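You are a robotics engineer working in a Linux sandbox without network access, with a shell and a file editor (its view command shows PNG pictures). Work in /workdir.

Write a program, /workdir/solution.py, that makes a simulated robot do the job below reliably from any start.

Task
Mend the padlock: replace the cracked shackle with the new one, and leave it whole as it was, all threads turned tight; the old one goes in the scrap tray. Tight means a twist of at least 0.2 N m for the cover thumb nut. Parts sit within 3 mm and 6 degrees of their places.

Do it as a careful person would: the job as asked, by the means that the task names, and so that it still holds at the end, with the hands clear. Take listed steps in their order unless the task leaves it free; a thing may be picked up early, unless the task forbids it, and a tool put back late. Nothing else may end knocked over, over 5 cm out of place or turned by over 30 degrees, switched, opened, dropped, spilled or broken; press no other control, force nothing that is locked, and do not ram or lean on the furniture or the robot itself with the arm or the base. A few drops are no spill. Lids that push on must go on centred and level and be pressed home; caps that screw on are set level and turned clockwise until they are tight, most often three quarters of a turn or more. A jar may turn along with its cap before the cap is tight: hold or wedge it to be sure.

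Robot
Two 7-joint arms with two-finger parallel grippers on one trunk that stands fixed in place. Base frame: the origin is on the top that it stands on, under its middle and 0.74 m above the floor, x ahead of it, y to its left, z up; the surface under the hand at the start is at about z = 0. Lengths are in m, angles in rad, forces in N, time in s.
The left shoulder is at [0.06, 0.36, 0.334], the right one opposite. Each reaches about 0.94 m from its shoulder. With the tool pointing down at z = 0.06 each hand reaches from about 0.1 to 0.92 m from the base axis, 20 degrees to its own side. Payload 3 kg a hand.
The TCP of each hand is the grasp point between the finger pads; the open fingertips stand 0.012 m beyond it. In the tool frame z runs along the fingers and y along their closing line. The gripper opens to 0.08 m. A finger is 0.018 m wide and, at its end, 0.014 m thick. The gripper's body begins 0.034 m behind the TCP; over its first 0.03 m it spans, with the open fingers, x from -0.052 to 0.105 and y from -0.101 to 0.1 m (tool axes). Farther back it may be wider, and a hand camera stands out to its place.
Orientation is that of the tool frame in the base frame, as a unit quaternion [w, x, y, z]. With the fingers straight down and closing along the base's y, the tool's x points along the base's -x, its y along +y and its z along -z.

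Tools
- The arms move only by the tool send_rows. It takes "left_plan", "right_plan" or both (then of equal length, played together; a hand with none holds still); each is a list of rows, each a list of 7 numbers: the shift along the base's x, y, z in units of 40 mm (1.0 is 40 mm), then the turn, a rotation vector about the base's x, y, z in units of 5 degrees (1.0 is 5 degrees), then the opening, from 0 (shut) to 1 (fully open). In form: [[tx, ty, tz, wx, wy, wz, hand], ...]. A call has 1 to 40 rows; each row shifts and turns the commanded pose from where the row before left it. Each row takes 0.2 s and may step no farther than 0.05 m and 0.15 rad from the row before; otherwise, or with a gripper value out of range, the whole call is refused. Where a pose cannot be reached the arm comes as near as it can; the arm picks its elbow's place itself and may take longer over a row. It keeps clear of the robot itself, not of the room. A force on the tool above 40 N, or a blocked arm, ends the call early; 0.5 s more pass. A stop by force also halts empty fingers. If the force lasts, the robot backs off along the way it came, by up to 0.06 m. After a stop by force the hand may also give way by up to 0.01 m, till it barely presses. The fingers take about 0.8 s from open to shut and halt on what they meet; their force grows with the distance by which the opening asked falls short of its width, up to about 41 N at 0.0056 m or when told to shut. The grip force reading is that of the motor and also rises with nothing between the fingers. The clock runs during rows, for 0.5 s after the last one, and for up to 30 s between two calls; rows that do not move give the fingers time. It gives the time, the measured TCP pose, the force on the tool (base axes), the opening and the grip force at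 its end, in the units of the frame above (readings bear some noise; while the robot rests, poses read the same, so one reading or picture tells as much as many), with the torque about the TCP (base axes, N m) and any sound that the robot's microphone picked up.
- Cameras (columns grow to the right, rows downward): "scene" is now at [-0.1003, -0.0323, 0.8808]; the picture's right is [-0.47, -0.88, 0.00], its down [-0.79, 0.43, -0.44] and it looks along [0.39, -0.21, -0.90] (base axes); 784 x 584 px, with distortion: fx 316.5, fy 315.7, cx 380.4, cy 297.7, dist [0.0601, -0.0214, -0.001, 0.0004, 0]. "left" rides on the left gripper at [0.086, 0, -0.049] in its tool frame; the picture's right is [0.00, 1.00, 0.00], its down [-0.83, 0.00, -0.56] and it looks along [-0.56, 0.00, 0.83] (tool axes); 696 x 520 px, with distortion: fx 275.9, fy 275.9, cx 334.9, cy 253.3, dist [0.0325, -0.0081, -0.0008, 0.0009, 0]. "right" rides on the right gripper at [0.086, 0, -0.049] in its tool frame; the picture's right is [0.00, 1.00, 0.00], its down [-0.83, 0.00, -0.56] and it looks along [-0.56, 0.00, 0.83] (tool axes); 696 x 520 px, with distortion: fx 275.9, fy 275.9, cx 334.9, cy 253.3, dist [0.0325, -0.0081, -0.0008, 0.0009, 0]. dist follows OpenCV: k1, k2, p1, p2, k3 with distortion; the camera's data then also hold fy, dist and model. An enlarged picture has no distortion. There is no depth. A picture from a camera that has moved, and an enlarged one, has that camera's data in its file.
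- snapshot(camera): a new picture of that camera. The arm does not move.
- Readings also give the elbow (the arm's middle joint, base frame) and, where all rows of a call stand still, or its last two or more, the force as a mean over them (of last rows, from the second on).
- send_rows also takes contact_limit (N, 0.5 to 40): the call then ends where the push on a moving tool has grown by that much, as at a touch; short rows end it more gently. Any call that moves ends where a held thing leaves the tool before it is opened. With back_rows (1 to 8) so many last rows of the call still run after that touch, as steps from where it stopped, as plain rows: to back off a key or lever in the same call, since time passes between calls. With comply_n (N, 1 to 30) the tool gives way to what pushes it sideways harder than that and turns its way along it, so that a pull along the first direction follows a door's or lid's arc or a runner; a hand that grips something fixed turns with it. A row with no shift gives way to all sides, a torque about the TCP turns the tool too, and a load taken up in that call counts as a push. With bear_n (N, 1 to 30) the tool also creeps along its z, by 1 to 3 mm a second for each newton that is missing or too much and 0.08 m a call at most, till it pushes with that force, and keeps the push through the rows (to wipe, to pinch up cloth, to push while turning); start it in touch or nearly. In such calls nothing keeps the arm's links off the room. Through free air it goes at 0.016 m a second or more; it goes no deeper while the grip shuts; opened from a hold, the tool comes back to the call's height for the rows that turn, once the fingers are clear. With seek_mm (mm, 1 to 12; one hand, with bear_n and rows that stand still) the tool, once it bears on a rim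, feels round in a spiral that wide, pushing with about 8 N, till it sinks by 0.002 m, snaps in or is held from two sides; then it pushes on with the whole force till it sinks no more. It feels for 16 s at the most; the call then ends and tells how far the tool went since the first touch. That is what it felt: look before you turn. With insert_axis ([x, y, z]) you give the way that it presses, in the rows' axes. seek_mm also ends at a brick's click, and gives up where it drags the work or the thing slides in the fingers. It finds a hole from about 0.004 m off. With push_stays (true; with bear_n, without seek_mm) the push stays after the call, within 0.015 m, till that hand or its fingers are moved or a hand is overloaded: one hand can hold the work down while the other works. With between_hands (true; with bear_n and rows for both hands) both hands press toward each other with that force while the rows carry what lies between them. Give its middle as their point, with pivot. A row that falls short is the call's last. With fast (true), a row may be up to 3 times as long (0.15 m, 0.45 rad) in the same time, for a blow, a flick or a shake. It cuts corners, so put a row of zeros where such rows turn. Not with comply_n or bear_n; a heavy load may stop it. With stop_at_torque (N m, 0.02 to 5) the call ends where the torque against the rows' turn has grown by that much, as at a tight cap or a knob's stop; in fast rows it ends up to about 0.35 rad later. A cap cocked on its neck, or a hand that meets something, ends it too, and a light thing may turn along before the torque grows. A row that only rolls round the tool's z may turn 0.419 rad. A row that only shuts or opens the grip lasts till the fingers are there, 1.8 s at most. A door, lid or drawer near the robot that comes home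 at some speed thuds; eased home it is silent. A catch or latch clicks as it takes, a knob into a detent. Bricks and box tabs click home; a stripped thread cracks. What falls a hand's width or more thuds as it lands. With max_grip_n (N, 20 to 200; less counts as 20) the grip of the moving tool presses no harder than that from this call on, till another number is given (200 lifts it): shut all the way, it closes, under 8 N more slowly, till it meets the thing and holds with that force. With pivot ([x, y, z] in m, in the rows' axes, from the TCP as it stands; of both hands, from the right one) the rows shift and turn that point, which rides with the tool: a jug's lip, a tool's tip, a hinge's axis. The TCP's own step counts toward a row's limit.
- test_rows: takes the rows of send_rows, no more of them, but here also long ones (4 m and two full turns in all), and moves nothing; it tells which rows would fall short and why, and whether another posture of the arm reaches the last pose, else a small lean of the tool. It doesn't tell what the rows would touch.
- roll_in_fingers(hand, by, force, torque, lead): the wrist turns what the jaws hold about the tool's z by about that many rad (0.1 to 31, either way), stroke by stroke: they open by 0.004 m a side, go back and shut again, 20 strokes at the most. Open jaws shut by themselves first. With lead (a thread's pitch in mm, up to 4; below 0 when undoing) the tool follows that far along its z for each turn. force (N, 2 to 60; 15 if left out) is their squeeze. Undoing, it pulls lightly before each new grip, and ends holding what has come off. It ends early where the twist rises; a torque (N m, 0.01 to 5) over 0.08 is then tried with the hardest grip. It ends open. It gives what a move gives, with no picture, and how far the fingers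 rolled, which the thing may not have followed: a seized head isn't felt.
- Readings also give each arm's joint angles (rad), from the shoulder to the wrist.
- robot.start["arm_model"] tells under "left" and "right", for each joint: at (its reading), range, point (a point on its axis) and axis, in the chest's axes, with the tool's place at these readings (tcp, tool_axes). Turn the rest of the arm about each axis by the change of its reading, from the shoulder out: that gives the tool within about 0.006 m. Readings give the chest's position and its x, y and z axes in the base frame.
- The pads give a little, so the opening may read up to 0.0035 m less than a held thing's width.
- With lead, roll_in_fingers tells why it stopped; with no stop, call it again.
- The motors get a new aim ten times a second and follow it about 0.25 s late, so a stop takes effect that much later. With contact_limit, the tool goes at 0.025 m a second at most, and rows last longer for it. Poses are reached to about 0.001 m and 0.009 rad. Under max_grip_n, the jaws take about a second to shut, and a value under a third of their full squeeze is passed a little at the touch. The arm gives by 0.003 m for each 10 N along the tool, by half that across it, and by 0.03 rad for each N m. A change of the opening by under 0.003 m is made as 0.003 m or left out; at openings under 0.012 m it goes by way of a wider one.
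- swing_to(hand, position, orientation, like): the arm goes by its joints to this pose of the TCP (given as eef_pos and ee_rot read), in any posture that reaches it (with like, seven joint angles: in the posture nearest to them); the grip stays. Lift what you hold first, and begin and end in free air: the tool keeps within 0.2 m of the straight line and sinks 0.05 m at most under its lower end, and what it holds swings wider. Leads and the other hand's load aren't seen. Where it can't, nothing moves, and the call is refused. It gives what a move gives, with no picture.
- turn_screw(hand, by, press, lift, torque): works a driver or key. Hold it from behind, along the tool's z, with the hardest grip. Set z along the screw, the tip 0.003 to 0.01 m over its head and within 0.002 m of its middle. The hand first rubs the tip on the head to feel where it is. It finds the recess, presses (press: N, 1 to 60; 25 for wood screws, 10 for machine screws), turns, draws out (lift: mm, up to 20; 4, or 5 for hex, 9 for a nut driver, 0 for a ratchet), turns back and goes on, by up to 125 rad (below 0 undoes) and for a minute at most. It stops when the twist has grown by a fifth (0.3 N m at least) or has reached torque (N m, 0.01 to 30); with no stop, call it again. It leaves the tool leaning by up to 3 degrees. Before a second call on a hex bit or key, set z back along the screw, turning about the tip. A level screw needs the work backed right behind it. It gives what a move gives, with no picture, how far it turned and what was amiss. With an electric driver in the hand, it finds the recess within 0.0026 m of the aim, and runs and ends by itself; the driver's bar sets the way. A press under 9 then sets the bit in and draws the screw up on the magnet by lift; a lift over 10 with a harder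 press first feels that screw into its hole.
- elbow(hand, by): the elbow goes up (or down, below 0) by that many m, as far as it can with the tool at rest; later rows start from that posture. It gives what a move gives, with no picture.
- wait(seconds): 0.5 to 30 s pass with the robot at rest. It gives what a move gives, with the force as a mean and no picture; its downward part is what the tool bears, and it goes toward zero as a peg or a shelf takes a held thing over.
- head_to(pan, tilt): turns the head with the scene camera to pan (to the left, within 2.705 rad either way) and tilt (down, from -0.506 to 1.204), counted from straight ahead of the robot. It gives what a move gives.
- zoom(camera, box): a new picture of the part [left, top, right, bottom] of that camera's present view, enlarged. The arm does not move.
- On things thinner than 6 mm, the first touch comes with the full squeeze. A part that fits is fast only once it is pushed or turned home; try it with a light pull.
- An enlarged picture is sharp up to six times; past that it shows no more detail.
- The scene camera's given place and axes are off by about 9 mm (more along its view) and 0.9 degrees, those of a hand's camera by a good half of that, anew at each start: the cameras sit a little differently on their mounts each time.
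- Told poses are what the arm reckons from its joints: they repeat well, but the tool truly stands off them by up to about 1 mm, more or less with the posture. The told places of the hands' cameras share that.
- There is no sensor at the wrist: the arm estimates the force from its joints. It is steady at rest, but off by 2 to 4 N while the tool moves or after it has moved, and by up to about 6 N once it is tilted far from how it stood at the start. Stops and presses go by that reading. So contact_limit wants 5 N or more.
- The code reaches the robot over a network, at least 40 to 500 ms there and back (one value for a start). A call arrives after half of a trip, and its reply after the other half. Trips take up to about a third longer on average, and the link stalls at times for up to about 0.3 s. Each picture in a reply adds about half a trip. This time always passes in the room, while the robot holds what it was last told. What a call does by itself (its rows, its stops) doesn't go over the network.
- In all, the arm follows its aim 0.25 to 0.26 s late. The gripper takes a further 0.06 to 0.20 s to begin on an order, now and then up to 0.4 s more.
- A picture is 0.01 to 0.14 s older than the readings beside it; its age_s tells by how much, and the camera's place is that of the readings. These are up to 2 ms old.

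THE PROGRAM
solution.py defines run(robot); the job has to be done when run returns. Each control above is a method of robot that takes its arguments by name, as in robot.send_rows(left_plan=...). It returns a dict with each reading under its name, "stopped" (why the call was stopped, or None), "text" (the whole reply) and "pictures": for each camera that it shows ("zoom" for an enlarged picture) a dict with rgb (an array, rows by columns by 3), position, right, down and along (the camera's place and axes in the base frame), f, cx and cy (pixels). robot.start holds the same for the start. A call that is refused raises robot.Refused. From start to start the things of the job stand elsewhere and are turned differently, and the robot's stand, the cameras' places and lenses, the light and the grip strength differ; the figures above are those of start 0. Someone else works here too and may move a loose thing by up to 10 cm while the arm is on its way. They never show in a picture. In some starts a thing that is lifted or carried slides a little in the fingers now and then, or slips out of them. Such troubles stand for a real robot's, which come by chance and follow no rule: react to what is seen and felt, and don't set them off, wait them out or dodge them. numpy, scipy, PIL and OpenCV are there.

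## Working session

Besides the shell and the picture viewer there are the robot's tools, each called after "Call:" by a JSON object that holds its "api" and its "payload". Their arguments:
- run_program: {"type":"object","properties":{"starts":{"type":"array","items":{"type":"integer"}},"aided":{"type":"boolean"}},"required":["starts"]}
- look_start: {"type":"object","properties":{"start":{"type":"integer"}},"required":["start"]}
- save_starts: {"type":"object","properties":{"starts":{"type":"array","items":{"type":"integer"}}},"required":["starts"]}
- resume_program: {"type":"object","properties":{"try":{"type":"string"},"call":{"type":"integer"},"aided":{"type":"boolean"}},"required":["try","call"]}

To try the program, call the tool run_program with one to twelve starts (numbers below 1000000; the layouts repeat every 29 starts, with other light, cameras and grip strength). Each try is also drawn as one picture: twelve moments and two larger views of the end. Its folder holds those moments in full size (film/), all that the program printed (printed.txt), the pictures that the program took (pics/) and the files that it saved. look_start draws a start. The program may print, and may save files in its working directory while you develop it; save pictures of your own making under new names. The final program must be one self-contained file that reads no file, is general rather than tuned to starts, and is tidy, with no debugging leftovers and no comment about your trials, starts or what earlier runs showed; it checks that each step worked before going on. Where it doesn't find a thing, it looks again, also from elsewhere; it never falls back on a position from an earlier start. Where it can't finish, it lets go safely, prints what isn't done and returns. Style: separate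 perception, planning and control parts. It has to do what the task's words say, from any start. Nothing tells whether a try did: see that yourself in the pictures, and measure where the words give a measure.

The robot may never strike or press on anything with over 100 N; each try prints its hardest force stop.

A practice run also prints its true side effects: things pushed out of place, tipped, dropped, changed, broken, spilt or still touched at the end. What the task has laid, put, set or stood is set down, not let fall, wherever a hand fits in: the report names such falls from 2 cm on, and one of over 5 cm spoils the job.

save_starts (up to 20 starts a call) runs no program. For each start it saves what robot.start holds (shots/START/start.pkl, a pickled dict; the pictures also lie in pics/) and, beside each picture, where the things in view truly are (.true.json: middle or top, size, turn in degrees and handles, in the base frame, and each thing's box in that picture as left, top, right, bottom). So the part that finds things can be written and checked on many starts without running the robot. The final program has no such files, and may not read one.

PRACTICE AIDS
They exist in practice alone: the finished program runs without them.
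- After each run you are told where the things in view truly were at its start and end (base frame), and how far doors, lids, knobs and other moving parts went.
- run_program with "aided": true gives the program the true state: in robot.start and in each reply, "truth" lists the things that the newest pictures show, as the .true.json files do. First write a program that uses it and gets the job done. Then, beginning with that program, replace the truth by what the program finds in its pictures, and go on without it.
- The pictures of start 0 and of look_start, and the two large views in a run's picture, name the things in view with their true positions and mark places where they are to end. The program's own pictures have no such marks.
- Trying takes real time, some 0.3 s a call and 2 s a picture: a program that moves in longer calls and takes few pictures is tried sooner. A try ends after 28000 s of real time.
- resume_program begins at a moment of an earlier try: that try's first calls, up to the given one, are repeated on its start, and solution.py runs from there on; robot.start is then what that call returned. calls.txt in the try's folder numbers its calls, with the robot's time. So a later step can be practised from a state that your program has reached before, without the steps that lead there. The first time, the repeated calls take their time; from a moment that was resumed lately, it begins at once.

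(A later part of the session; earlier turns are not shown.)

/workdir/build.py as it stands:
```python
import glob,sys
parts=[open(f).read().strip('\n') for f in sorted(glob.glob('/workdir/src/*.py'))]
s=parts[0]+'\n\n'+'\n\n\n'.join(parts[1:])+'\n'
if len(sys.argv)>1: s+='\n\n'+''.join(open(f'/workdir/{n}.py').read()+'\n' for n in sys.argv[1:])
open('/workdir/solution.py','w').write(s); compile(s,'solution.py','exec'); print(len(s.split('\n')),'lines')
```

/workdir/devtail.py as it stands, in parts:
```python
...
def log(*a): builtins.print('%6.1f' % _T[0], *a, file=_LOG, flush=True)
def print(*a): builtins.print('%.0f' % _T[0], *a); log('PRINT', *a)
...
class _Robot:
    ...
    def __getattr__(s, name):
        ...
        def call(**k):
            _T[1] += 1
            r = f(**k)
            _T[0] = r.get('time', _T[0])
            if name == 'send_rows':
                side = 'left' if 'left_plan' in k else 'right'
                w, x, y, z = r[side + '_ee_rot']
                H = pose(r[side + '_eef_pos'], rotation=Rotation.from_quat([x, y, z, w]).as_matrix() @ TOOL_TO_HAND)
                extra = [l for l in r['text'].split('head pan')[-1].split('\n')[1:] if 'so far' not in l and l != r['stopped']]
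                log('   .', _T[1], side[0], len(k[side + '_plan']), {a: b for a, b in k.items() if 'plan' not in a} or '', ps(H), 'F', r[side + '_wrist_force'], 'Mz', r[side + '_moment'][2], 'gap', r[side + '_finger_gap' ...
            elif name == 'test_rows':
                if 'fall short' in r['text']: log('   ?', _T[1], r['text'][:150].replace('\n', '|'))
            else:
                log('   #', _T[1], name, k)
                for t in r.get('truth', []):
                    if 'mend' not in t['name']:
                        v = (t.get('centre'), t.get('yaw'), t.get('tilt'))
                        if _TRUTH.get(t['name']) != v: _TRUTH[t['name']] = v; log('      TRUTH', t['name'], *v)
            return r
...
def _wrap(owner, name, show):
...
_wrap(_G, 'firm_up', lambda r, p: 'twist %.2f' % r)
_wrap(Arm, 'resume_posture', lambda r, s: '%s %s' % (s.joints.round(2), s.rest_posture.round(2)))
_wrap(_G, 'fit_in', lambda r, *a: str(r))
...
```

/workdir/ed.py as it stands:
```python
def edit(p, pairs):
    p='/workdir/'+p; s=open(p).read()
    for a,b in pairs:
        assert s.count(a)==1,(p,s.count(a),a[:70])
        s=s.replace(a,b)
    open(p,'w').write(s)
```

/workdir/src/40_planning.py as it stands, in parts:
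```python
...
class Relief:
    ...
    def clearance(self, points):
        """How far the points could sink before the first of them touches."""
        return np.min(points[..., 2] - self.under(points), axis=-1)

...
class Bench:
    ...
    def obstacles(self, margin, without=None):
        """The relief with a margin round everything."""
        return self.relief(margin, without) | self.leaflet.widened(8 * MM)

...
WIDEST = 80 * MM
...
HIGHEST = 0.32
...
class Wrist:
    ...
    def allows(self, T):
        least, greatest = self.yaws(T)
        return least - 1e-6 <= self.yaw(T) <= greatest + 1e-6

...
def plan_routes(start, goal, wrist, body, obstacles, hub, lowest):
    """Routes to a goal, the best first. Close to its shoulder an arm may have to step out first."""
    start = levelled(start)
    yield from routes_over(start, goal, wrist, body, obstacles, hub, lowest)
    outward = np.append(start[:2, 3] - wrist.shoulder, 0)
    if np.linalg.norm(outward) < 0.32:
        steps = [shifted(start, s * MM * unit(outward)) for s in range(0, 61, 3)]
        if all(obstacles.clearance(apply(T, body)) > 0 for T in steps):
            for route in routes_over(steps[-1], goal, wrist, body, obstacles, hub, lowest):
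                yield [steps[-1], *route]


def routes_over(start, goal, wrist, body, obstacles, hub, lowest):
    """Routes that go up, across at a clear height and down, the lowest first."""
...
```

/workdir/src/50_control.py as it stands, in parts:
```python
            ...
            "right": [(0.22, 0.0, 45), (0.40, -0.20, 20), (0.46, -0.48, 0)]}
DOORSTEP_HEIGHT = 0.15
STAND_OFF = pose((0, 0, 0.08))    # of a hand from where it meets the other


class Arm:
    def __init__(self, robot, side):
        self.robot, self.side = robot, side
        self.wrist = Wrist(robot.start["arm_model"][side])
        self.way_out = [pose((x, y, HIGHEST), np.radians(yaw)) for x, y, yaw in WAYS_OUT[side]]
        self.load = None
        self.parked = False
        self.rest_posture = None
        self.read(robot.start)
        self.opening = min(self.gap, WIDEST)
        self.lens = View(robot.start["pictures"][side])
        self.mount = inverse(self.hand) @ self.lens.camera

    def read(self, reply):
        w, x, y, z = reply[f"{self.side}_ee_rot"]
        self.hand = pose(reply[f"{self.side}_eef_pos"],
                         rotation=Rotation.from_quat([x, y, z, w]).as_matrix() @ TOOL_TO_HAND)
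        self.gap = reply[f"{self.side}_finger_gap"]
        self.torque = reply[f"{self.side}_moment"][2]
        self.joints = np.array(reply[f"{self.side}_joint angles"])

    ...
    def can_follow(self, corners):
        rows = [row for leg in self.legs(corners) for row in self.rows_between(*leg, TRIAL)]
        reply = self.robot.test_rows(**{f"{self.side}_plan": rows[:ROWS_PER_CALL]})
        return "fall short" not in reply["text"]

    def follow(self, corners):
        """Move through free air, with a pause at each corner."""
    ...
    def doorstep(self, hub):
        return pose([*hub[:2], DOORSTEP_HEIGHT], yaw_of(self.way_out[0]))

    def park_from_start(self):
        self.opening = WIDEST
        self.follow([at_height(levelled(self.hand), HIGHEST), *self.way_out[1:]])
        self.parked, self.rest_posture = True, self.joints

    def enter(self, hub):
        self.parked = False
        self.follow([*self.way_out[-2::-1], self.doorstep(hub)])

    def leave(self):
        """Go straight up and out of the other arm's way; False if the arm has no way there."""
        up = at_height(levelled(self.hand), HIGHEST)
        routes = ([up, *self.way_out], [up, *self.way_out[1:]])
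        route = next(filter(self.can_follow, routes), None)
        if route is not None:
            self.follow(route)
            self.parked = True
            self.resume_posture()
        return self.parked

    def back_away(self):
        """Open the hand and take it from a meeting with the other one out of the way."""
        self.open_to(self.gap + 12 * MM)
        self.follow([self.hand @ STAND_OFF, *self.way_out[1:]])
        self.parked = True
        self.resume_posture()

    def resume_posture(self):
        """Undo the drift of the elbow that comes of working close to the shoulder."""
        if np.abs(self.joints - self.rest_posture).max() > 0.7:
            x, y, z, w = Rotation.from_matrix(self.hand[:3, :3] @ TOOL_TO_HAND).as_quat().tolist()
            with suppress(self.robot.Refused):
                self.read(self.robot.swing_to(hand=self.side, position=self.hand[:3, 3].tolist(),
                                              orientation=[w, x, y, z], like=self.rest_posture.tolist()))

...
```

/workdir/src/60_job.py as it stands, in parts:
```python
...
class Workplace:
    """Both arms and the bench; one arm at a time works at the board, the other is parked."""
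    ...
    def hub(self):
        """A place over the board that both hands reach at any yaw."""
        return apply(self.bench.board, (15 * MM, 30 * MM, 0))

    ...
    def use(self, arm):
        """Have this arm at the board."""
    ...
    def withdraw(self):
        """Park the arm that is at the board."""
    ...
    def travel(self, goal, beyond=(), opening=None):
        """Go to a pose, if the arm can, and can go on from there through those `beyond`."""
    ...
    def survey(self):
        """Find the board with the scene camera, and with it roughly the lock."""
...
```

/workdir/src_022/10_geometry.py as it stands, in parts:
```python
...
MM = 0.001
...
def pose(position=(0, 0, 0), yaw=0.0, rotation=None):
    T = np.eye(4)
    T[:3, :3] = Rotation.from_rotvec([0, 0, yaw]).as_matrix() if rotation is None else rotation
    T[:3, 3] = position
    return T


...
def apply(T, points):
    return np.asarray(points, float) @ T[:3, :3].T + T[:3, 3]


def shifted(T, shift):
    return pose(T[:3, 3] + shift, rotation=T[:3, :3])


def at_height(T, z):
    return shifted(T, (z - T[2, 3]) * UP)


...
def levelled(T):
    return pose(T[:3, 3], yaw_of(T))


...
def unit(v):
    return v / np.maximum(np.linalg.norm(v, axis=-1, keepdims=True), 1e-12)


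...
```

```bash
cd /workdir; grep -h "resume_posture" runs/026_start*/log.txt | cut -c1-140 | head -70; grep -c swing_to runs/026_start*/log.txt; cat exptail.py | head -50
```

```text
  45.8 resume_posture [ 0.42 -0.48 -0.67  2.49 -0.33  1.07 -0.03] [-0.11 -0.38 -0.18  2.5  -0.08  1.02 -0.23]
  69.1 resume_posture [ 0.48 -0.51 -0.72  2.49 -0.37  1.08  0.01] [-0.11 -0.38 -0.18  2.5  -0.08  1.02 -0.23]
 323.5 resume_posture [-0.51 -0.3  -0.61  2.37 -0.2   1.02  0.06] [-0.49 -0.3  -0.62  2.37 -0.2   1.03  0.06]
 388.2 resume_posture [-0.16 -0.39 -0.13  2.5  -0.05  1.02 -0.25] [-0.11 -0.38 -0.18  2.5  -0.08  1.02 -0.23]
 740.8 resume_posture [-0.11 -0.39 -0.17  2.5  -0.08  1.02 -0.22] [-0.11 -0.38 -0.18  2.5  -0.08  1.02 -0.23]
 762.2 resume_posture [-0.53 -0.3  -0.59  2.37 -0.19  1.03  0.05] [-0.49 -0.3  -0.62  2.37 -0.2   1.03  0.06]
  47.0 resume_posture [ 0.37 -0.47 -0.62  2.49 -0.32  1.06 -0.04] [-0.12 -0.38 -0.17  2.5  -0.07  1.02 -0.23]
  63.9 resume_posture [ 0.36 -0.47 -0.62  2.5  -0.31  1.06 -0.04] [-0.12 -0.38 -0.17  2.5  -0.07  1.02 -0.23]
 282.1 resume_posture [-0.42 -0.32 -0.69  2.37 -0.23  1.04  0.09] [-0.41 -0.32 -0.7   2.37 -0.24  1.04  0.09]
 373.2 resume_posture [-0.5  -0.3  -0.62  2.37 -0.2   1.03  0.06] [-0.41 -0.32 -0.7   2.37 -0.24  1.04  0.09]
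 677.9 resume_posture [ 0.04 -0.4  -0.31  2.5  -0.15  1.02 -0.18] [-0.12 -0.38 -0.17  2.5  -0.07  1.02 -0.23]
 700.4 resume_posture [-0.52 -0.29 -0.59  2.37 -0.19  1.03  0.05] [-0.41 -0.32 -0.7   2.37 -0.24  1.04  0.09]
  44.9 resume_posture [ 0.43 -0.49 -0.68  2.49 -0.34  1.07 -0.02] [-0.08 -0.39 -0.2   2.5  -0.09  1.02 -0.22]
  61.8 resume_posture [ 0.43 -0.49 -0.67  2.49 -0.34  1.07 -0.02] [-0.08 -0.39 -0.2   2.5  -0.09  1.02 -0.22]
 232.4 resume_posture [-0.54 -0.29 -0.58  2.37 -0.18  1.02  0.05] [-0.54 -0.29 -0.58  2.37 -0.19  1.03  0.05]
 273.7 resume_posture [-0.69 -0.27 -0.44  2.37 -0.13  1.01  0.01] [-0.54 -0.29 -0.58  2.37 -0.19  1.03  0.05]
 325.4 resume_posture [-0.75 -0.26 -0.38  2.37 -0.12  1.02 -0.01] [-0.54 -0.29 -0.58  2.37 -0.19  1.03  0.05]
 676.7 resume_posture [-0.08 -0.39 -0.2   2.51 -0.09  1.01 -0.22] [-0.08 -0.39 -0.2   2.5  -0.09  1.02 -0.22]
 697.9 resume_posture [-0.7  -0.27 -0.43  2.37 -0.13  1.02  0.  ] [-0.54 -0.29 -0.58  2.37 -0.19  1.03  0.05]
  41.8 resume_posture [ 0.4  -0.48 -0.65  2.49 -0.33  1.06 -0.03] [-0.1  -0.38 -0.18  2.5  -0.08  1.02 -0.23]
  56.9 resume_posture [ 0.41 -0.48 -0.66  2.49 -0.33  1.07 -0.03] [-0.1  -0.38 -0.18  2.5  -0.08  1.02 -0.23]
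 288.6 resume_posture [-0.49 -0.3  -0.62  2.37 -0.2   1.02  0.05] [-0.49 -0.3  -0.63  2.37 -0.21  1.03  0.06]
 333.7 resume_posture [-0.2  -0.38 -0.09  2.5  -0.03  1.02 -0.27] [-0.1  -0.38 -0.18  2.5  -0.08  1.02 -0.23]
 572.5 resume_posture [ 0.48 -0.5  -0.72  2.48 -0.37  1.09  0.  ] [-0.1  -0.38 -0.18  2.5  -0.08  1.02 -0.23]
 591.5 resume_posture [-0.52 -0.29 -0.6   2.37 -0.2   1.03  0.06] [-0.49 -0.3  -0.63  2.37 -0.21  1.03  0.06]
  48.6 resume_posture [ 0.46 -0.5  -0.7   2.49 -0.36  1.07 -0.01] [-0.09 -0.39 -0.19  2.5  -0.09  1.02 -0.23]
  66.2 resume_posture [ 0.44 -0.49 -0.69  2.49 -0.34  1.08 -0.01] [-0.09 -0.39 -0.19  2.5  -0.09  1.02 -0.23]
 327.1 resume_posture [-0.46 -0.3  -0.65  2.37 -0.22  1.03  0.08] [-0.45 -0.32 -0.66  2.38 -0.22  1.03  0.07]
 635.1 resume_posture [-0.09 -0.39 -0.19  2.5  -0.08  1.02 -0.23] [-0.09 -0.39 -0.19  2.5  -0.09  1.02 -0.23]
 657.6 resume_posture [-0.48 -0.3  -0.64  2.37 -0.21  1.04  0.05] [-0.45 -0.32 -0.66  2.38 -0.22  1.03  0.07]
  42.9 resume_posture [ 0.46 -0.5  -0.7   2.49 -0.36  1.08  0.  ] [-0.06 -0.39 -0.22  2.5  -0.1   1.02 -0.22]
  58.8 resume_posture [ 0.46 -0.49 -0.7   2.49 -0.36  1.08  0.  ] [-0.06 -0.39 -0.22  2.5  -0.1   1.02 -0.22]
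 305.1 resume_posture [-0.5  -0.3  -0.62  2.37 -0.21  1.03  0.06] [-0.49 -0.3  -0.62  2.37 -0.2   1.03  0.06]
 343.2 resume_posture [ 0.29 -0.44 -0.55  2.49 -0.26  1.05 -0.09] [-0.06 -0.39 -0.22  2.5  -0.1   1.02 -0.22]
 388.5 resume_posture [ 0.55 -0.54 -0.78  2.48 -0.42  1.1   0.05] [-0.06 -0.39 -0.22  2.5  -0.1   1.02 -0.22]
 635.4 resume_posture [ 0.55 -0.54 -0.78  2.48 -0.41  1.1   0.04] [-0.06 -0.39 -0.22  2.5  -0.1   1.02 -0.22]
 654.7 resume_posture [-0.53 -0.3  -0.58  2.37 -0.19  1.03  0.05] [-0.49 -0.3  -0.62  2.37 -0.2   1.03  0.06]
  43.5 resume_posture [ 0.48 -0.51 -0.72  2.49 -0.37  1.08  0.01] [-0.08 -0.39 -0.2   2.5  -0.09  1.02 -0.22]
  59.4 resume_posture [ 0.48 -0.51 -0.72  2.49 -0.38  1.08  0.02] [-0.08 -0.39 -0.2   2.5  -0.09  1.02 -0.22]
 292.8 resume_posture [-0.43 -0.31 -0.68  2.37 -0.23  1.04  0.07] [-0.42 -0.32 -0.69  2.37 -0.24  1.03  0.08]
 667.1 resume_posture [ 0.1  -0.41 -0.37  2.5  -0.18  1.03 -0.15] [-0.08 -0.39 -0.2   2.5  -0.09  1.02 -0.22]
 687.2 resume_posture [-0.46 -0.31 -0.65  2.37 -0.22  1.03  0.07] [-0.42 -0.32 -0.69  2.37 -0.24  1.03  0.08]
  50.7 resume_posture [ 0.4  -0.48 -0.65  2.49 -0.33  1.06 -0.03] [-0.12 -0.39 -0.17  2.5  -0.08  1.02 -0.23]
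  68.9 resume_posture [ 0.4  -0.47 -0.65  2.49 -0.32  1.07 -0.04] [-0.12 -0.39 -0.17  2.5  -0.08  1.02 -0.23]
 358.1 resume_posture [-0.42 -0.32 -0.69  2.37 -0.23  1.03  0.08] [-0.41 -0.33 -0.7   2.37 -0.24  1.04  0.09]
 473.1 resume_posture [ 0.02 -0.39 -0.3   2.5  -0.14  1.03 -0.18] [-0.12 -0.39 -0.17  2.5  -0.08  1.02 -0.23]
 510.6 resume_posture [-0.06 -0.39 -0.22  2.5  -0.1   1.02 -0.21] [-0.12 -0.39 -0.17  2.5  -0.08  1.02 -0.23]
 570.5 resume_posture [-0.6  -0.4   0.29  2.5   0.13  1.03 -0.39] [-0.12 -0.39 -0.17  2.5  -0.08  1.02 -0.23]
 893.3 resume_posture [-0.62 -0.39  0.3   2.5   0.14  1.03 -0.41] [-0.12 -0.39 -0.17  2.5  -0.08  1.02 -0.23]
 917.1 resume_posture [-0.46 -0.3  -0.65  2.36 -0.21  1.04  0.07] [-0.41 -0.33 -0.7   2.37 -0.24  1.04  0.09]
  49.4 resume_posture [ 0.37 -0.47 -0.62  2.49 -0.3   1.06 -0.04] [-0.12 -0.39 -0.17  2.5  -0.08  1.02 -0.23]
  45.9 resume_posture [ 0.39 -0.48 -0.64  2.5  -0.33  1.06 -0.04] [-0.11 -0.39 -0.17  2.5  -0.08  1.02 -0.23]
  62.1 resume_posture [ 0.4  -0.48 -0.64  2.49 -0.32  1.07 -0.03] [-0.11 -0.39 -0.17  2.5  -0.08  1.02 -0.23]
 313.6 resume_posture [-0.42 -0.31 -0.69  2.37 -0.23  1.04  0.08] [-0.41 -0.33 -0.7   2.37 -0.24  1.03  0.08]
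 361.0 resume_posture [ 0.13 -0.41 -0.4   2.5  -0.18  1.03 -0.15] [-0.11 -0.39 -0.17  2.5  -0.08  1.02 -0.23]
 412.2 resume_posture [ 0.34 -0.46 -0.59  2.5  -0.29  1.05 -0.05] [-0.11 -0.39 -0.17  2.5  -0.08  1.02 -0.23]
 447.0 resume_posture [ 0.5  -0.52 -0.74  2.49 -0.38  1.08  0.01] [-0.11 -0.39 -0.17  2.5  -0.08  1.02 -0.23]
 494.4 resume_posture [-0.11 -0.38 -0.18  2.5  -0.08  1.02 -0.23] [-0.11 -0.39 -0.17  2.5  -0.08  1.02 -0.23]
 509.7 resume_posture [-0.13 -0.38 -0.15  2.5  -0.07  1.02 -0.24] [-0.11 -0.39 -0.17  2.5  -0.08  1.02 -0.23]
 561.6 resume_posture [-0.94 -0.25 -0.2   2.37 -0.06  1.01 -0.06] [-0.41 -0.33 -0.7   2.37 -0.24  1.03  0.08]
 612.8 resume_posture [-0.27 -0.38 -0.02  2.51 -0.01  1.02 -0.28] [-0.11 -0.39 -0.17  2.5  -0.08  1.02 -0.23]
  55.8 resume_posture [ 0.41 -0.48 -0.66  2.49 -0.33  1.07 -0.02] [-0.12 -0.38 -0.16  2.5  -0.07  1.03 -0.24]
  77.0 resume_posture [ 0.42 -0.48 -0.66  2.49 -0.33  1.07 -0.03] [-0.12 -0.38 -0.16  2.5  -0.07  1.03 -0.24]
 389.8 resume_posture [-0.54 -0.3  -0.58  2.37 -0.18  1.02  0.04] [-0.53 -0.3  -0.59  2.37 -0.19  1.03  0.05]
 445.8 resume_posture [ 0.06 -0.4  -0.34  2.5  -0.15  1.03 -0.18] [-0.12 -0.38 -0.16  2.5  -0.07  1.03 -0.24]
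 784.1 resume_posture [ 0.18 -0.42 -0.45  2.5  -0.2   1.03 -0.13] [-0.12 -0.38 -0.16  2.5  -0.07  1.03 -0.24]
 812.3 resume_posture [-0.55 -0.29 -0.57  2.37 -0.18  1.02  0.04] [-0.53 -0.3  -0.59  2.37 -0.19  1.03  0.05]
  47.3 resume_posture [ 0.38 -0.47 -0.63  2.49 -0.31  1.06 -0.04] [-0.13 -0.38 -0.15  2.5  -0.07  1.02 -0.24]
  64.7 resume_posture [ 0.38 -0.48 -0.63  2.5  -0.32  1.06 -0.03] [-0.13 -0.38 -0.15  2.5  -0.07  1.02 -0.24]
 331.2 resume_posture [-0.52 -0.29 -0.61  2.37 -0.18  1.03  0.04] [-0.51 -0.3  -0.61  2.37 -0.2   1.03  0.05]
runs/026_start31/log.txt:2
runs/026_start34/log.txt:1
runs/026_start35/log.txt:2
runs/026_start41/log.txt:1
runs/026_start42/log.txt:2
runs/026_start43/log.txt:1
runs/026_start45/log.txt:1
runs/026_start47/log.txt:1
runs/026_start49/log.txt:0
runs/026_start50/log.txt:2
runs/026_start54/log.txt:1
runs/026_start55/log.txt:3
def run(robot):
    R=_Robot(robot); place=Workplace(R); L,Rt=place.left,place.right
    try:
        prepare(place)
        def flip_aside(place):
            review_load(place.arm); turn_over(place); return lay_aside(place)
        bring(place, NUT, [L,Rt], flip_aside, place.bench.laid_aside)
        print('aside')
        bring(place, NUT, [place.arm,place.other(place.arm)], put_nut_on, place.bench.seated)
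        print('seated', nut_rise(place))
    except Exception:
        log(_tb.format_exc()); builtins.print(_tb.format_exc()[-900:])
```

```bash
cd /workdir; for s in 50 41 35 47; do echo $s; grep -E " r [0-9]+  \([0-9.]+ -?[0-9.]+ 1(49|50)\.[0-9]\) yaw 4[45]" runs/026_start$s/log.txt | awk '{printf "%s:%s ", $1, $NF}'; echo;  grep -E " l [0-9]+  \([0-9.]+ -?[0-9.]+ 1(49|50)\.[0-9]\) yaw -4[45]" runs/026_start$s/log.txt | awk '{printf "%s:%s ", $1, $NF}'; echo; done; ls runs/026_start50 runs/026_start50/film
```

```text
50
15.7:16 40.7:23 52.4:23 56.8:23 318.6:22 355.8:19 366.3:19 407.0:23 417.6:22 441.7:24 452.3:25 487.2:26 499.7:16 504.3:14 566.6:15 607.5:10 618.2:11 818.6:56 
68.4:18 304.8:31 516.0:17 554.8:-3 
41
14.7:14 36.8:23 47.9:23 51.9:23 293.3:23 328.5:13 338.8:14 567.5:24 
63.0:17 280.0:30 585.0:16 
35
39.7:23 51.5:24 56.6:24 330.3:24 669.4:27 
68.1:15 223.2:33 239.1:15 267.1:9 280.4:11 318.8:8 683.0:9 
47
16.7:14 45.1:22 58.0:23 63.4:23 363.4:23 467.7:18 478.9:18 505.2:17 516.3:16 564.9:-5 576.2:-4 887.8:-8 
75.6:18 348.9:30 900.0:17 910.2:17 
runs/026_start50:
calls.txt
corr.pkl
film
film.png
log.txt
pics
printed.txt
solution.py

runs/026_start50/film:
00_0s.png
01_28s.png
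02_68s.png
03_104s.png
04_152s.png
05_238s.png
06_314s.png
07_447s.png
08_510s.png
09_594s.png
10_721s.png
11_839s.png
```

```bash
cd /workdir; cp -r src src_026; cat > fix1.py <<'EOF'
from ed import edit
edit('src/40_planning.py', [
('''    """Routes to a goal, the best first. Close to its shoulder an arm may have to step out first."""
    start = levelled(start)
    yield from routes_over(start, goal, wrist, body, obstacles, hub, lowest)
    outward = np.append(start[:2, 3] - wrist.shoulder, 0)
    if np.linalg.norm(outward) < 0.32:
        steps = [shifted(start, s * MM * unit(outward)) for s in range(0, 61, 3)]
        if all(obstacles.clearance(apply(T, body)) > 0 for T in steps):
            for route in routes_over(steps[-1], goal, wrist, body, obstacles, hub, lowest):
                yield [steps[-1], *route]
''',
'''    """Routes to a goal, the best first. Close to a shoulder a hand may have to step out before it rises."""
    start = levelled(start)
    yield from routes_over(start, goal, wrist, body, obstacles, hub, lowest)
    outward = min((start[:2, 3] - wrist.shoulder * [1, side] for side in (1, -1)), key=np.linalg.norm)
    if np.linalg.norm(outward) > 0.32:
        return
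    inward = hub[:2] - start[:2, 3]
    for way in (60 * MM * unit(outward), 0.6 * inward, inward):
        steps = [shifted(start, [*(share * way), 0]) for share in np.linspace(0, 1, 40)]
        if wrist.allows(steps[-1]) and all(obstacles.clearance(apply(T, body)) > 0 for T in steps):
            for route in routes_over(steps[-1], goal, wrist, body, obstacles, hub, lowest):
                yield [steps[-1], *route]
''')])
edit('src/50_control.py', [
('''        self.rest_posture = None
''', '''        self.rest_posture = self.entry_posture = None
'''),
('''        self.follow([*self.way_out[-2::-1], self.doorstep(hub)])
''', '''        self.follow([*self.way_out[-2::-1], self.doorstep(hub)])
        if self.entry_posture is None:
            self.entry_posture = self.joints
'''),
('''        up = at_height(levelled(self.hand), HIGHEST)
        routes = ([up, *self.way_out], [up, *self.way_out[1:]])
        route = next(filter(self.can_follow, routes), None)
        if route is not None:
            self.follow(route)
            self.parked = True
            self.resume_posture()
        return self.parked
''', '''        up = at_height(levelled(self.hand), HIGHEST)
        if self.drifted(self.entry_posture) and self.can_follow([up]):
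            self.follow([up])
            self.resume_posture(self.entry_posture)
        routes = ([up, *self.way_out], [up, *self.way_out[1:]])
        route = next(filter(self.can_follow, routes), None)
        if route is not None:
            self.follow(route)
            self.parked = True
            self.resume_posture(self.rest_posture)
        return self.parked
'''),
('''        self.parked = True
        self.resume_posture()

    def resume_posture(self):
        """Undo the drift of the elbow that comes of working close to the shoulder."""
        if np.abs(self.joints - self.rest_posture).max() > 0.7:
''', '''        self.parked = True
        self.resume_posture(self.rest_posture)

    def drifted(self, posture):
        return posture is not None and np.abs(self.joints - posture).max() > DRIFT

    def resume_posture(self, posture):
        """Undo the drift of the elbow that comes of working close to the shoulder."""
        if self.drifted(posture):
'''),
('like=self.rest_posture.tolist()))', 'like=posture.tolist()))'),
('''DOORSTEP_HEIGHT = 0.15
''', '''DOORSTEP_HEIGHT = 0.15
DRIFT = 0.7               # a joint this far from its usual angle lets the elbow swing out wide
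'''),
])
edit('devtail.py', [
("_wrap(Arm, 'resume_posture', lambda r, s: '%s %s' % (s.joints.round(2), s.rest_posture.round(2)))",
 "_wrap(Arm, 'drifted', lambda r, s, p: '%s %s %s' % (r, s.joints.round(2), None if p is None else p.round(2)))"),
("s['q7']" if False else "'q7 %.0f' % np.degrees(r[side + '_joint angles'][6]),", "'q7 %.0f' % np.degrees(r[side + '_joint angles'][6]), r[side + '_elbow'],"),
])
EOF
python3 fix1.py; cat > exptail.py <<'EOF'
def run(robot):
    R=_Robot(robot); place=Workplace(R); L,Rt=place.left,place.right
    try:
        L.park_from_start(); Rt.park_from_start(); place.survey(); place.use(Rt)
        place.travel(pose((0.1756,0.2121,0.0904), np.radians(75)), opening=WIDEST)
        place.withdraw(); print('parked 1')
        place.use(Rt)
        for k in range(3):
            r=R.elbow(hand='right', by=-0.06); Rt.read(r); log('ELBOW', r['right_elbow'], Rt.joints.round(2), r['text'][-200:].replace('\n','|'))
            if Rt.joints[6] > np.radians(52): break
        place.withdraw(); print('parked 2')
    except Exception:
        log(_tb.format_exc()); builtins.print(_tb.format_exc()[-900:])
EOF
python3 build.py devtail exptail
```

```text
2322 lines
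```

Call:
{"api": "run_program", "payload": {"starts": [49,50], "aided": true}}

```text
start 49: the program ran to its end; ended at 48 s after 26 calls; force stops 0; side effects: none; picture: runs/027_start49/film.png
truly, at the start (base frame, m): new shackle middle [0.176, 0.202, 0.016], turned -141.0 degrees; padlock cover middle [0.158, -0.03, 0.031], turned -90.0 degrees; cover thumb nut middle [0.147, -0.03, 0.042], turned -90.0 degrees; cracked shackle middle [0.183, -0.03, 0.021], turned -90.0 degrees; mend scrap top [0.178, -0.202, 0.015], turned -90.0 degrees; padlock leaflet middle [0.436, 0.073, 0.133], turned -80.0 degrees
truly, at the end (base frame, m): new shackle middle [0.176, 0.202, 0.016], turned -141.0 degrees; padlock cover middle [0.158, -0.03, 0.031], turned -90.0 degrees; cover thumb nut middle [0.147, -0.03, 0.042], turned -90.0 degrees; cracked shackle middle [0.183, -0.03, 0.021], turned -90.0 degrees; mend scrap top [0.178, -0.202, 0.015], turned -90.0 degrees
28 parked 1
48 parked 2

start 50: the program ran to its end; ended at 44 s after 22 calls; force stops 0; side effects: none; picture: runs/027_start50/film.png
truly, at the start (base frame, m): new shackle middle [0.277, 0.111, 0.014], turned 1.0 degrees; padlock cover middle [0.158, -0.03, 0.031], turned -90.0 degrees; cover thumb nut middle [0.147, -0.03, 0.042], turned -90.0 degrees; cracked shackle middle [0.183, -0.03, 0.021], turned -90.0 degrees; mend scrap top [0.178, -0.202, 0.015], turned -90.0 degrees; padlock leaflet middle [0.458, -0.009, 0.133], turned -81.0 degrees
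truly, at the end (base frame, m): new shackle middle [0.277, 0.111, 0.014], turned 1.0 degrees; padlock cover middle [0.158, -0.03, 0.031], turned -90.0 degrees; cover thumb nut middle [0.147, -0.03, 0.042], turned -90.0 degrees; cracked shackle middle [0.183, -0.03, 0.021], turned -90.0 degrees; mend scrap top [0.178, -0.202, 0.015], turned -90.0 degrees
26 parked 1
44 parked 2
```

```bash
cd /workdir; cut -c1-260 runs/027_start49/log.txt; echo; cut -c1-260 runs/027_start50/log.txt
```

```text
   5.1    . 1 l 22  (249.7 779.9 320.3) yaw 60.0 tilt 0.0 F [-0.4, 0.7, -0.2] Mz 0.01 gap 0.08 0.1 q7 4 [0.0101, 0.388, 0.6559]  
   8.9    . 2 r 15  (460.1 -480.3 320.1) yaw -0.1 tilt 0.3 F [-0.1, -0.4, -0.2] Mz 0.01 gap 0.08 0.1 q7 -13 [0.0152, -0.3688, 0.657]  
  10.3    # 3 head_to {'pan': 0.0, 'tilt': 1.2}
  10.3       TRUTH new shackle [0.176, 0.202, 0.016] -141.0 0
  10.3       TRUTH padlock cover [0.158, -0.03, 0.031] -90.0 0
  10.3       TRUTH cover thumb nut [0.147, -0.03, 0.042] -90.0 0
  10.3       TRUTH cracked shackle [0.183, -0.03, 0.021] -90.0 0
  10.3    # 4 snapshot {'camera': 'scene'}
  10.3 fit_leaning scrap tray 1 views (185.1 -204.6 35.0) yaw 0.1 tilt 0.0 sup 0.98
  10.3 recognise scrap tray -> (185.1 -204.6 35.0) yaw 0.1 tilt 0.0 sup 0.98 
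  10.3 note_tray True (183.0 -194.0 35.0) yaw -0.0 tilt 0.0
  15.9    . 5 r 20  (199.9 8.5 150.9) yaw 45.0 tilt 0.1 F [-0.5, -1.3, 0.5] Mz 0.11 gap 0.08 0.1 q7 17 [0.0511, -0.3019, 0.6549]  
  18.2    . 7 r 6  (175.5 211.2 89.7) yaw 74.9 tilt 0.5 F [0.5, -1.2, 0.1] Mz -0.08 gap 0.08 0.2 q7 25 [0.1969, -0.1671, 0.5591]  
  18.2    ? 8 right hand would fall short: row 1 (row 1: the arm would meet the other arm; short by 0.053 m and 0.0 rad; another posture of the arm reaches the last
  18.2    ? 9 right hand would fall short: row 1, 2 (row 1: the arm would meet the other arm; short by 0.053 m and 0.0 rad; another posture of the arm reaches the l
  18.2    ? 10 right hand would fall short: row 1 (row 1: the arm would meet the other arm; short by 0.053 m and 0.0 rad; another posture of the arm reaches the last
  18.2    ? 11 right hand would fall short: row 1 (row 1: the arm would meet the other arm; short by 0.053 m and 0.0 rad; another posture of the arm reaches the last
  22.6    . 13 r 11  (199.9 8.4 150.1) yaw 45.0 tilt 0.2 F [0.4, 0.3, -0.2] Mz 0.02 gap 0.08 0.1 q7 16 [0.0469, -0.3, 0.6551]  
  22.6 drifted False [ 0.44 -0.13  0.81  2.74  0.21  0.5   0.27] [ 0.51 -0.13  0.73  2.74  0.18  0.5   0.29]
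  28.0    . 15 r 22  (460.0 -480.6 319.9) yaw 0.1 tilt 0.2 F [0.4, -0.9, 1.0] Mz -0.05 gap 0.08 0.1 q7 -14 [0.0169, -0.3618, 0.6582]  
  28.0 drifted False [-0.17 -0.38 -0.12  2.5  -0.06  1.02 -0.25] [-0.12 -0.39 -0.17  2.5  -0.08  1.02 -0.23]
  28.0 PRINT parked 1
  32.8    . 16 r 20  (199.9 8.8 149.7) yaw 44.9 tilt 0.2 F [-0.4, -1.2, 0.5] Mz 0.11 gap 0.08 0.1 q7 16 [0.047, -0.299, 0.6548]  
  34.9    # 17 elbow {'hand': 'right', 'by': -0.06}
  34.9       TRUTH padlock case [0.158, -0.03, 0.028] -90.0 0
  34.9       TRUTH padlock repair board [0.18, -0.03, 0.01] -90.0 0
  34.9       TRUTH padlock leaflet [0.436, 0.073, 0.133] -80.0 0
  34.9       TRUTH scrap tray [0.178, -0.202, 0.023] -90.0 0
  34.9 ELBOW [-0.109, -0.249, 0.59] [-0.16 -0.64  1.5   2.67  0.98  0.8  -0.26] , 0.984, 0.801, -0.265]|right_elbow: [-0.109, -0.249, 0.59]|chest position: [-0.0001, 0.0001, 0.334]|chest axes: [[1.0, -0.0001, 0.0], [0.0001, 1.0, 0.0], [0.0, 0.0, 1.0]]|head pan
  36.2    # 18 elbow {'hand': 'right', 'by': -0.06}
  36.2 ELBOW [-0.1461, -0.2382, 0.556] [-0.18 -0.8   1.52  2.65  1.11  0.93 -0.34] ]|right hand out of reach, approached as far as the arm can: row 1|chest position: [-0.0001, 0.0001, 0.334]|chest axes: [[1.0, 0.0, 0.0], [0.0, 1.0, 0.0], [0.0, 0.0, 1.0]]|head 
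  37.3    # 19 elbow {'hand': 'right', 'by': -0.06}
  37.3 ELBOW [-0.1461, -0.2382, 0.556] [-0.18 -0.8   1.52  2.65  1.11  0.93 -0.34] ]|right hand out of reach, approached as far as the arm can: row 1|chest position: [-0.0001, 0.0001, 0.334]|chest axes: [[1.0, 0.0, 0.0], [0.0, 1.0, 0.0], [0.0, 0.0, 1.0]]|head 
  38.8    . 21 r 2  (200.2 8.4 149.7) yaw 44.9 tilt 0.2 F [1.2, -0.8, -0.1] Mz 0.04 gap 0.08 0.1 q7 -20 [-0.1461, -0.2382, 0.556]  
  38.8 drifted True [-0.18 -0.8   1.52  2.65  1.11  0.93 -0.34] [ 0.51 -0.13  0.73  2.74  0.18  0.5   0.29]
  40.9    . 23 r 5  (199.9 7.7 320.5) yaw 44.9 tilt 0.3 F [0.1, -0.9, -0.6] Mz -0.06 gap 0.08 0.0 q7 -13 [-0.173, -0.292, 0.553]  
  40.9 drifted True [ 0.01 -0.95  1.02  2.5   0.78  1.36 -0.23] [ 0.51 -0.13  0.73  2.74  0.18  0.5   0.29]
  43.4    # 24 swing_to {'hand': 'right', 'position': [0.1999, 0.0077, 0.3205], 'orientation': [-0.0010001475326423996, -0.38205635746939665, 0.9241363201615773, -0.0020002950652847993], 'like': [0.51, -0.129, 0.733, 2.742, 0.182, 0.501, 0.293]}
  47.9    . 26 r 17  (460.4 -479.6 319.9) yaw 0.3 tilt 0.4 F [-0.3, -0.7, 0.4] Mz -0.03 gap 0.08 0.1 q7 -5 [0.0039, -0.42, 0.6499]  
  47.9 drifted False [ 0.28 -0.44 -0.53  2.49 -0.26  1.05 -0.09] [-0.12 -0.39 -0.17  2.5  -0.08  1.02 -0.23]
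  47.9 PRINT parked 2

   5.0    . 1 l 22  (249.2 779.4 320.6) yaw 60.2 tilt 0.1 F [0.9, -2.3, 0.2] Mz -0.03 gap 0.0799 0.1 q7 6 [0.0009, 0.392, 0.6541]  
   8.9    . 2 r 16  (459.8 -481.3 319.8) yaw 0.2 tilt 0.3 F [-1.6, 0.2, -1.2] Mz -0.11 gap 0.0799 0.1 q7 -14 [0.016, -0.369, 0.6572]  
  10.1    # 3 head_to {'pan': 0.0, 'tilt': 1.2}
  10.1       TRUTH new shackle [0.277, 0.111, 0.014] 1.0 17
  10.1       TRUTH padlock cover [0.158, -0.03, 0.031] -90.0 0
  10.1       TRUTH cover thumb nut [0.147, -0.03, 0.042] -90.0 0
  10.1       TRUTH cracked shackle [0.183, -0.03, 0.021] -90.0 0
  10.1    # 4 snapshot {'camera': 'scene'}
  10.1 fit_leaning scrap tray 1 views (178.0 -199.0 35.0) yaw -0.1 tilt 0.0 sup 0.73
  10.1 recognise scrap tray -> (178.0 -199.0 35.0) yaw -0.1 tilt 0.0 sup 0.73 
  10.1 note_tray True (181.0 -198.0 35.0) yaw -0.0 tilt 0.0
  15.5    . 5 r 20  (198.3 4.7 150.5) yaw 44.7 tilt 0.3 F [-1.3, -0.7, 0.5] Mz -0.07 gap 0.0799 0.1 q7 16 [0.0469, -0.3039, 0.6561]  
  17.6    . 7 r 6  (176.3 212.5 90.0) yaw 75.0 tilt 0.5 F [-0.2, -0.5, -0.6] Mz -0.33 gap 0.0799 0.0 q7 25 [0.1951, -0.166, 0.5591]  
  20.4    . 9 r 9  (197.3 4.0 149.9) yaw 45.0 tilt 0.4 F [-1.3, 0.2, -0.6] Mz -0.12 gap 0.0799 0.1 q7 15 [0.0441, -0.3029, 0.6551]  
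  20.4 drifted False [ 0.48 -0.15  0.78  2.76  0.23  0.49  0.26] [ 0.52 -0.14  0.72  2.76  0.2   0.5   0.28]
  25.6    . 11 r 22  (459.9 -480.5 319.5) yaw 0.1 tilt 0.1 F [-1.6, 0.3, -0.8] Mz -0.18 gap 0.0799 0.1 q7 -14 [0.0172, -0.365, 0.6579]  
  25.6 drifted False [-0.15 -0.38 -0.14  2.5  -0.06  1.02 -0.25] [-0.11 -0.38 -0.18  2.5  -0.08  1.02 -0.24]
  25.6 PRINT parked 1
  30.2    . 12 r 20  (197.9 4.8 150.8) yaw 45.0 tilt 0.3 F [-1.1, 0.0, -0.4] Mz 0.0 gap 0.0799 0.1 q7 15 [0.043, -0.303, 0.6551]  
  32.1    # 13 elbow {'hand': 'right', 'by': -0.06}
  32.1       TRUTH padlock case [0.158, -0.03, 0.028] -90.0 0
  32.1       TRUTH padlock repair board [0.18, -0.03, 0.01] -90.0 0
  32.1       TRUTH scrap tray [0.178, -0.202, 0.023] -90.0 0
  32.1       TRUTH padlock leaflet [0.458, -0.009, 0.133] -81.0 0
  32.1 ELBOW [-0.1021, -0.2551, 0.5981] [-0.13 -0.61  1.48  2.68  0.94  0.78 -0.24] , 0.778, -0.239]|right_elbow: [-0.1021, -0.2551, 0.5981]|chest position: [0.0001, -0.0001, 0.334]|chest axes: [[1.0, -0.0001, 0.0], [0.0001, 1.0, 0.0], [0.0, 0.0, 1.0]]|head pa
  33.3    # 14 elbow {'hand': 'right', 'by': -0.06}
  33.3 ELBOW [-0.1521, -0.2401, 0.552] [-0.17 -0.82  1.51  2.66  1.12  0.95 -0.35] 6, 1.121, 0.953, -0.347]|right_elbow: [-0.1521, -0.2401, 0.552]|chest position: [0.0001, -0.0001, 0.334]|chest axes: [[1.0, 0.0, 0.0], [0.0, 1.0, 0.0], [0.0, 0.0, 1.0]]|head pan
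  34.3    # 15 elbow {'hand': 'right', 'by': -0.06}
  34.3 ELBOW [-0.1511, -0.2399, 0.552] [-0.17 -0.82  1.51  2.66  1.12  0.95 -0.35] ight hand out of reach, approached as far as the arm can: row 1|chest position: [0.0001, -0.0001, 0.334]|chest axes: [[1.0, 0.0, 0.0], [0.0, 1.0, 0.0], [0.0, 0.0, 1.0]]|head pan
  35.5    . 17 r 2  (197.4 4.6 149.8) yaw 45.0 tilt 0.3 F [-2.0, -1.5, -1.1] Mz -0.07 gap 0.0799 0.1 q7 -20 [-0.152, -0.2409, 0.552]  
  35.5 drifted True [-0.17 -0.82  1.52  2.66  1.12  0.95 -0.35] [ 0.52 -0.14  0.72  2.76  0.2   0.5   0.28]
  37.4    . 19 r 5  (197.8 4.0 319.7) yaw 45.0 tilt 0.4 F [-1.0, 0.2, -1.7] Mz -0.2 gap 0.0799 0.1 q7 -14 [-0.1771, -0.2962, 0.5491]  
  37.4 drifted True [ 0.02 -0.97  1.01  2.52  0.8   1.36 -0.24] [ 0.52 -0.14  0.72  2.76  0.2   0.5   0.28]
  39.8    # 20 swing_to {'hand': 'right', 'position': [0.1978, 0.004, 0.3197], 'orientation': [0.0009997625845758974, -0.38290906989256873, 0.9237806281481294, 0.002999287753727693], 'like': [0.524, -0.141, 0.723, 2.756, 0.204, 0.496, 0.281]}
  44.0    . 22 r 17  (460.1 -481.0 320.6) yaw 0.1 tilt 0.3 F [-1.9, 0.2, -1.4] Mz -0.13 gap 0.0799 0.0 q7 -5 [0.003, -0.419, 0.65]  
  44.0 drifted False [ 0.27 -0.44 -0.53  2.5  -0.25  1.04 -0.09] [-0.11 -0.38 -0.18  2.5  -0.08  1.02 -0.24]
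  44.0 PRINT parked 2
```

```bash
cd /workdir; sed -i 's/^DRIFT = 0.7 /DRIFT = 0.6 /' src/50_control.py; python3 build.py; awk 'length>110' solution.py | wc -l; python3 -c "import ast,sys; ast.parse(open('solution.py').read())"; grep -n "open(\|pickle\|truth\|log(" solution.py | head; ls runs | sed 's/.*start//' | sort -n | uniq | tr '\n' ' '; ls shots | tr '\n' ' '; cp solution.py solution_clean_028.py
```

```text
2237 lines
0
191:    return np.log(rgb.mean(axis=-1) + 25)
544:                blue = np.log(view.colours_at(apply(T, strip))[:, 2] + 15)
562:        return np.log(cv2.morphologyEx(rgb[..., 2], cv2.MORPH_CLOSE, disc(5 * MM * scale)) + 40)
586:        blue, spot = np.log(rgb[..., 2] + 15), disc(5 * MM * scale)
0 1 2 3 4 5 6 7 8 9 10 11 12 13 14 15 16 17 18 19 21 22 23 24 25 26 27 28 31 34 35 41 42 43 45 47 49 50 54 55 0 1 10 11 12 13 14 15 16 17 18 19 2 20 21 22 23 24 25 26 27 28 3 4 5 6 7 8 9 
```

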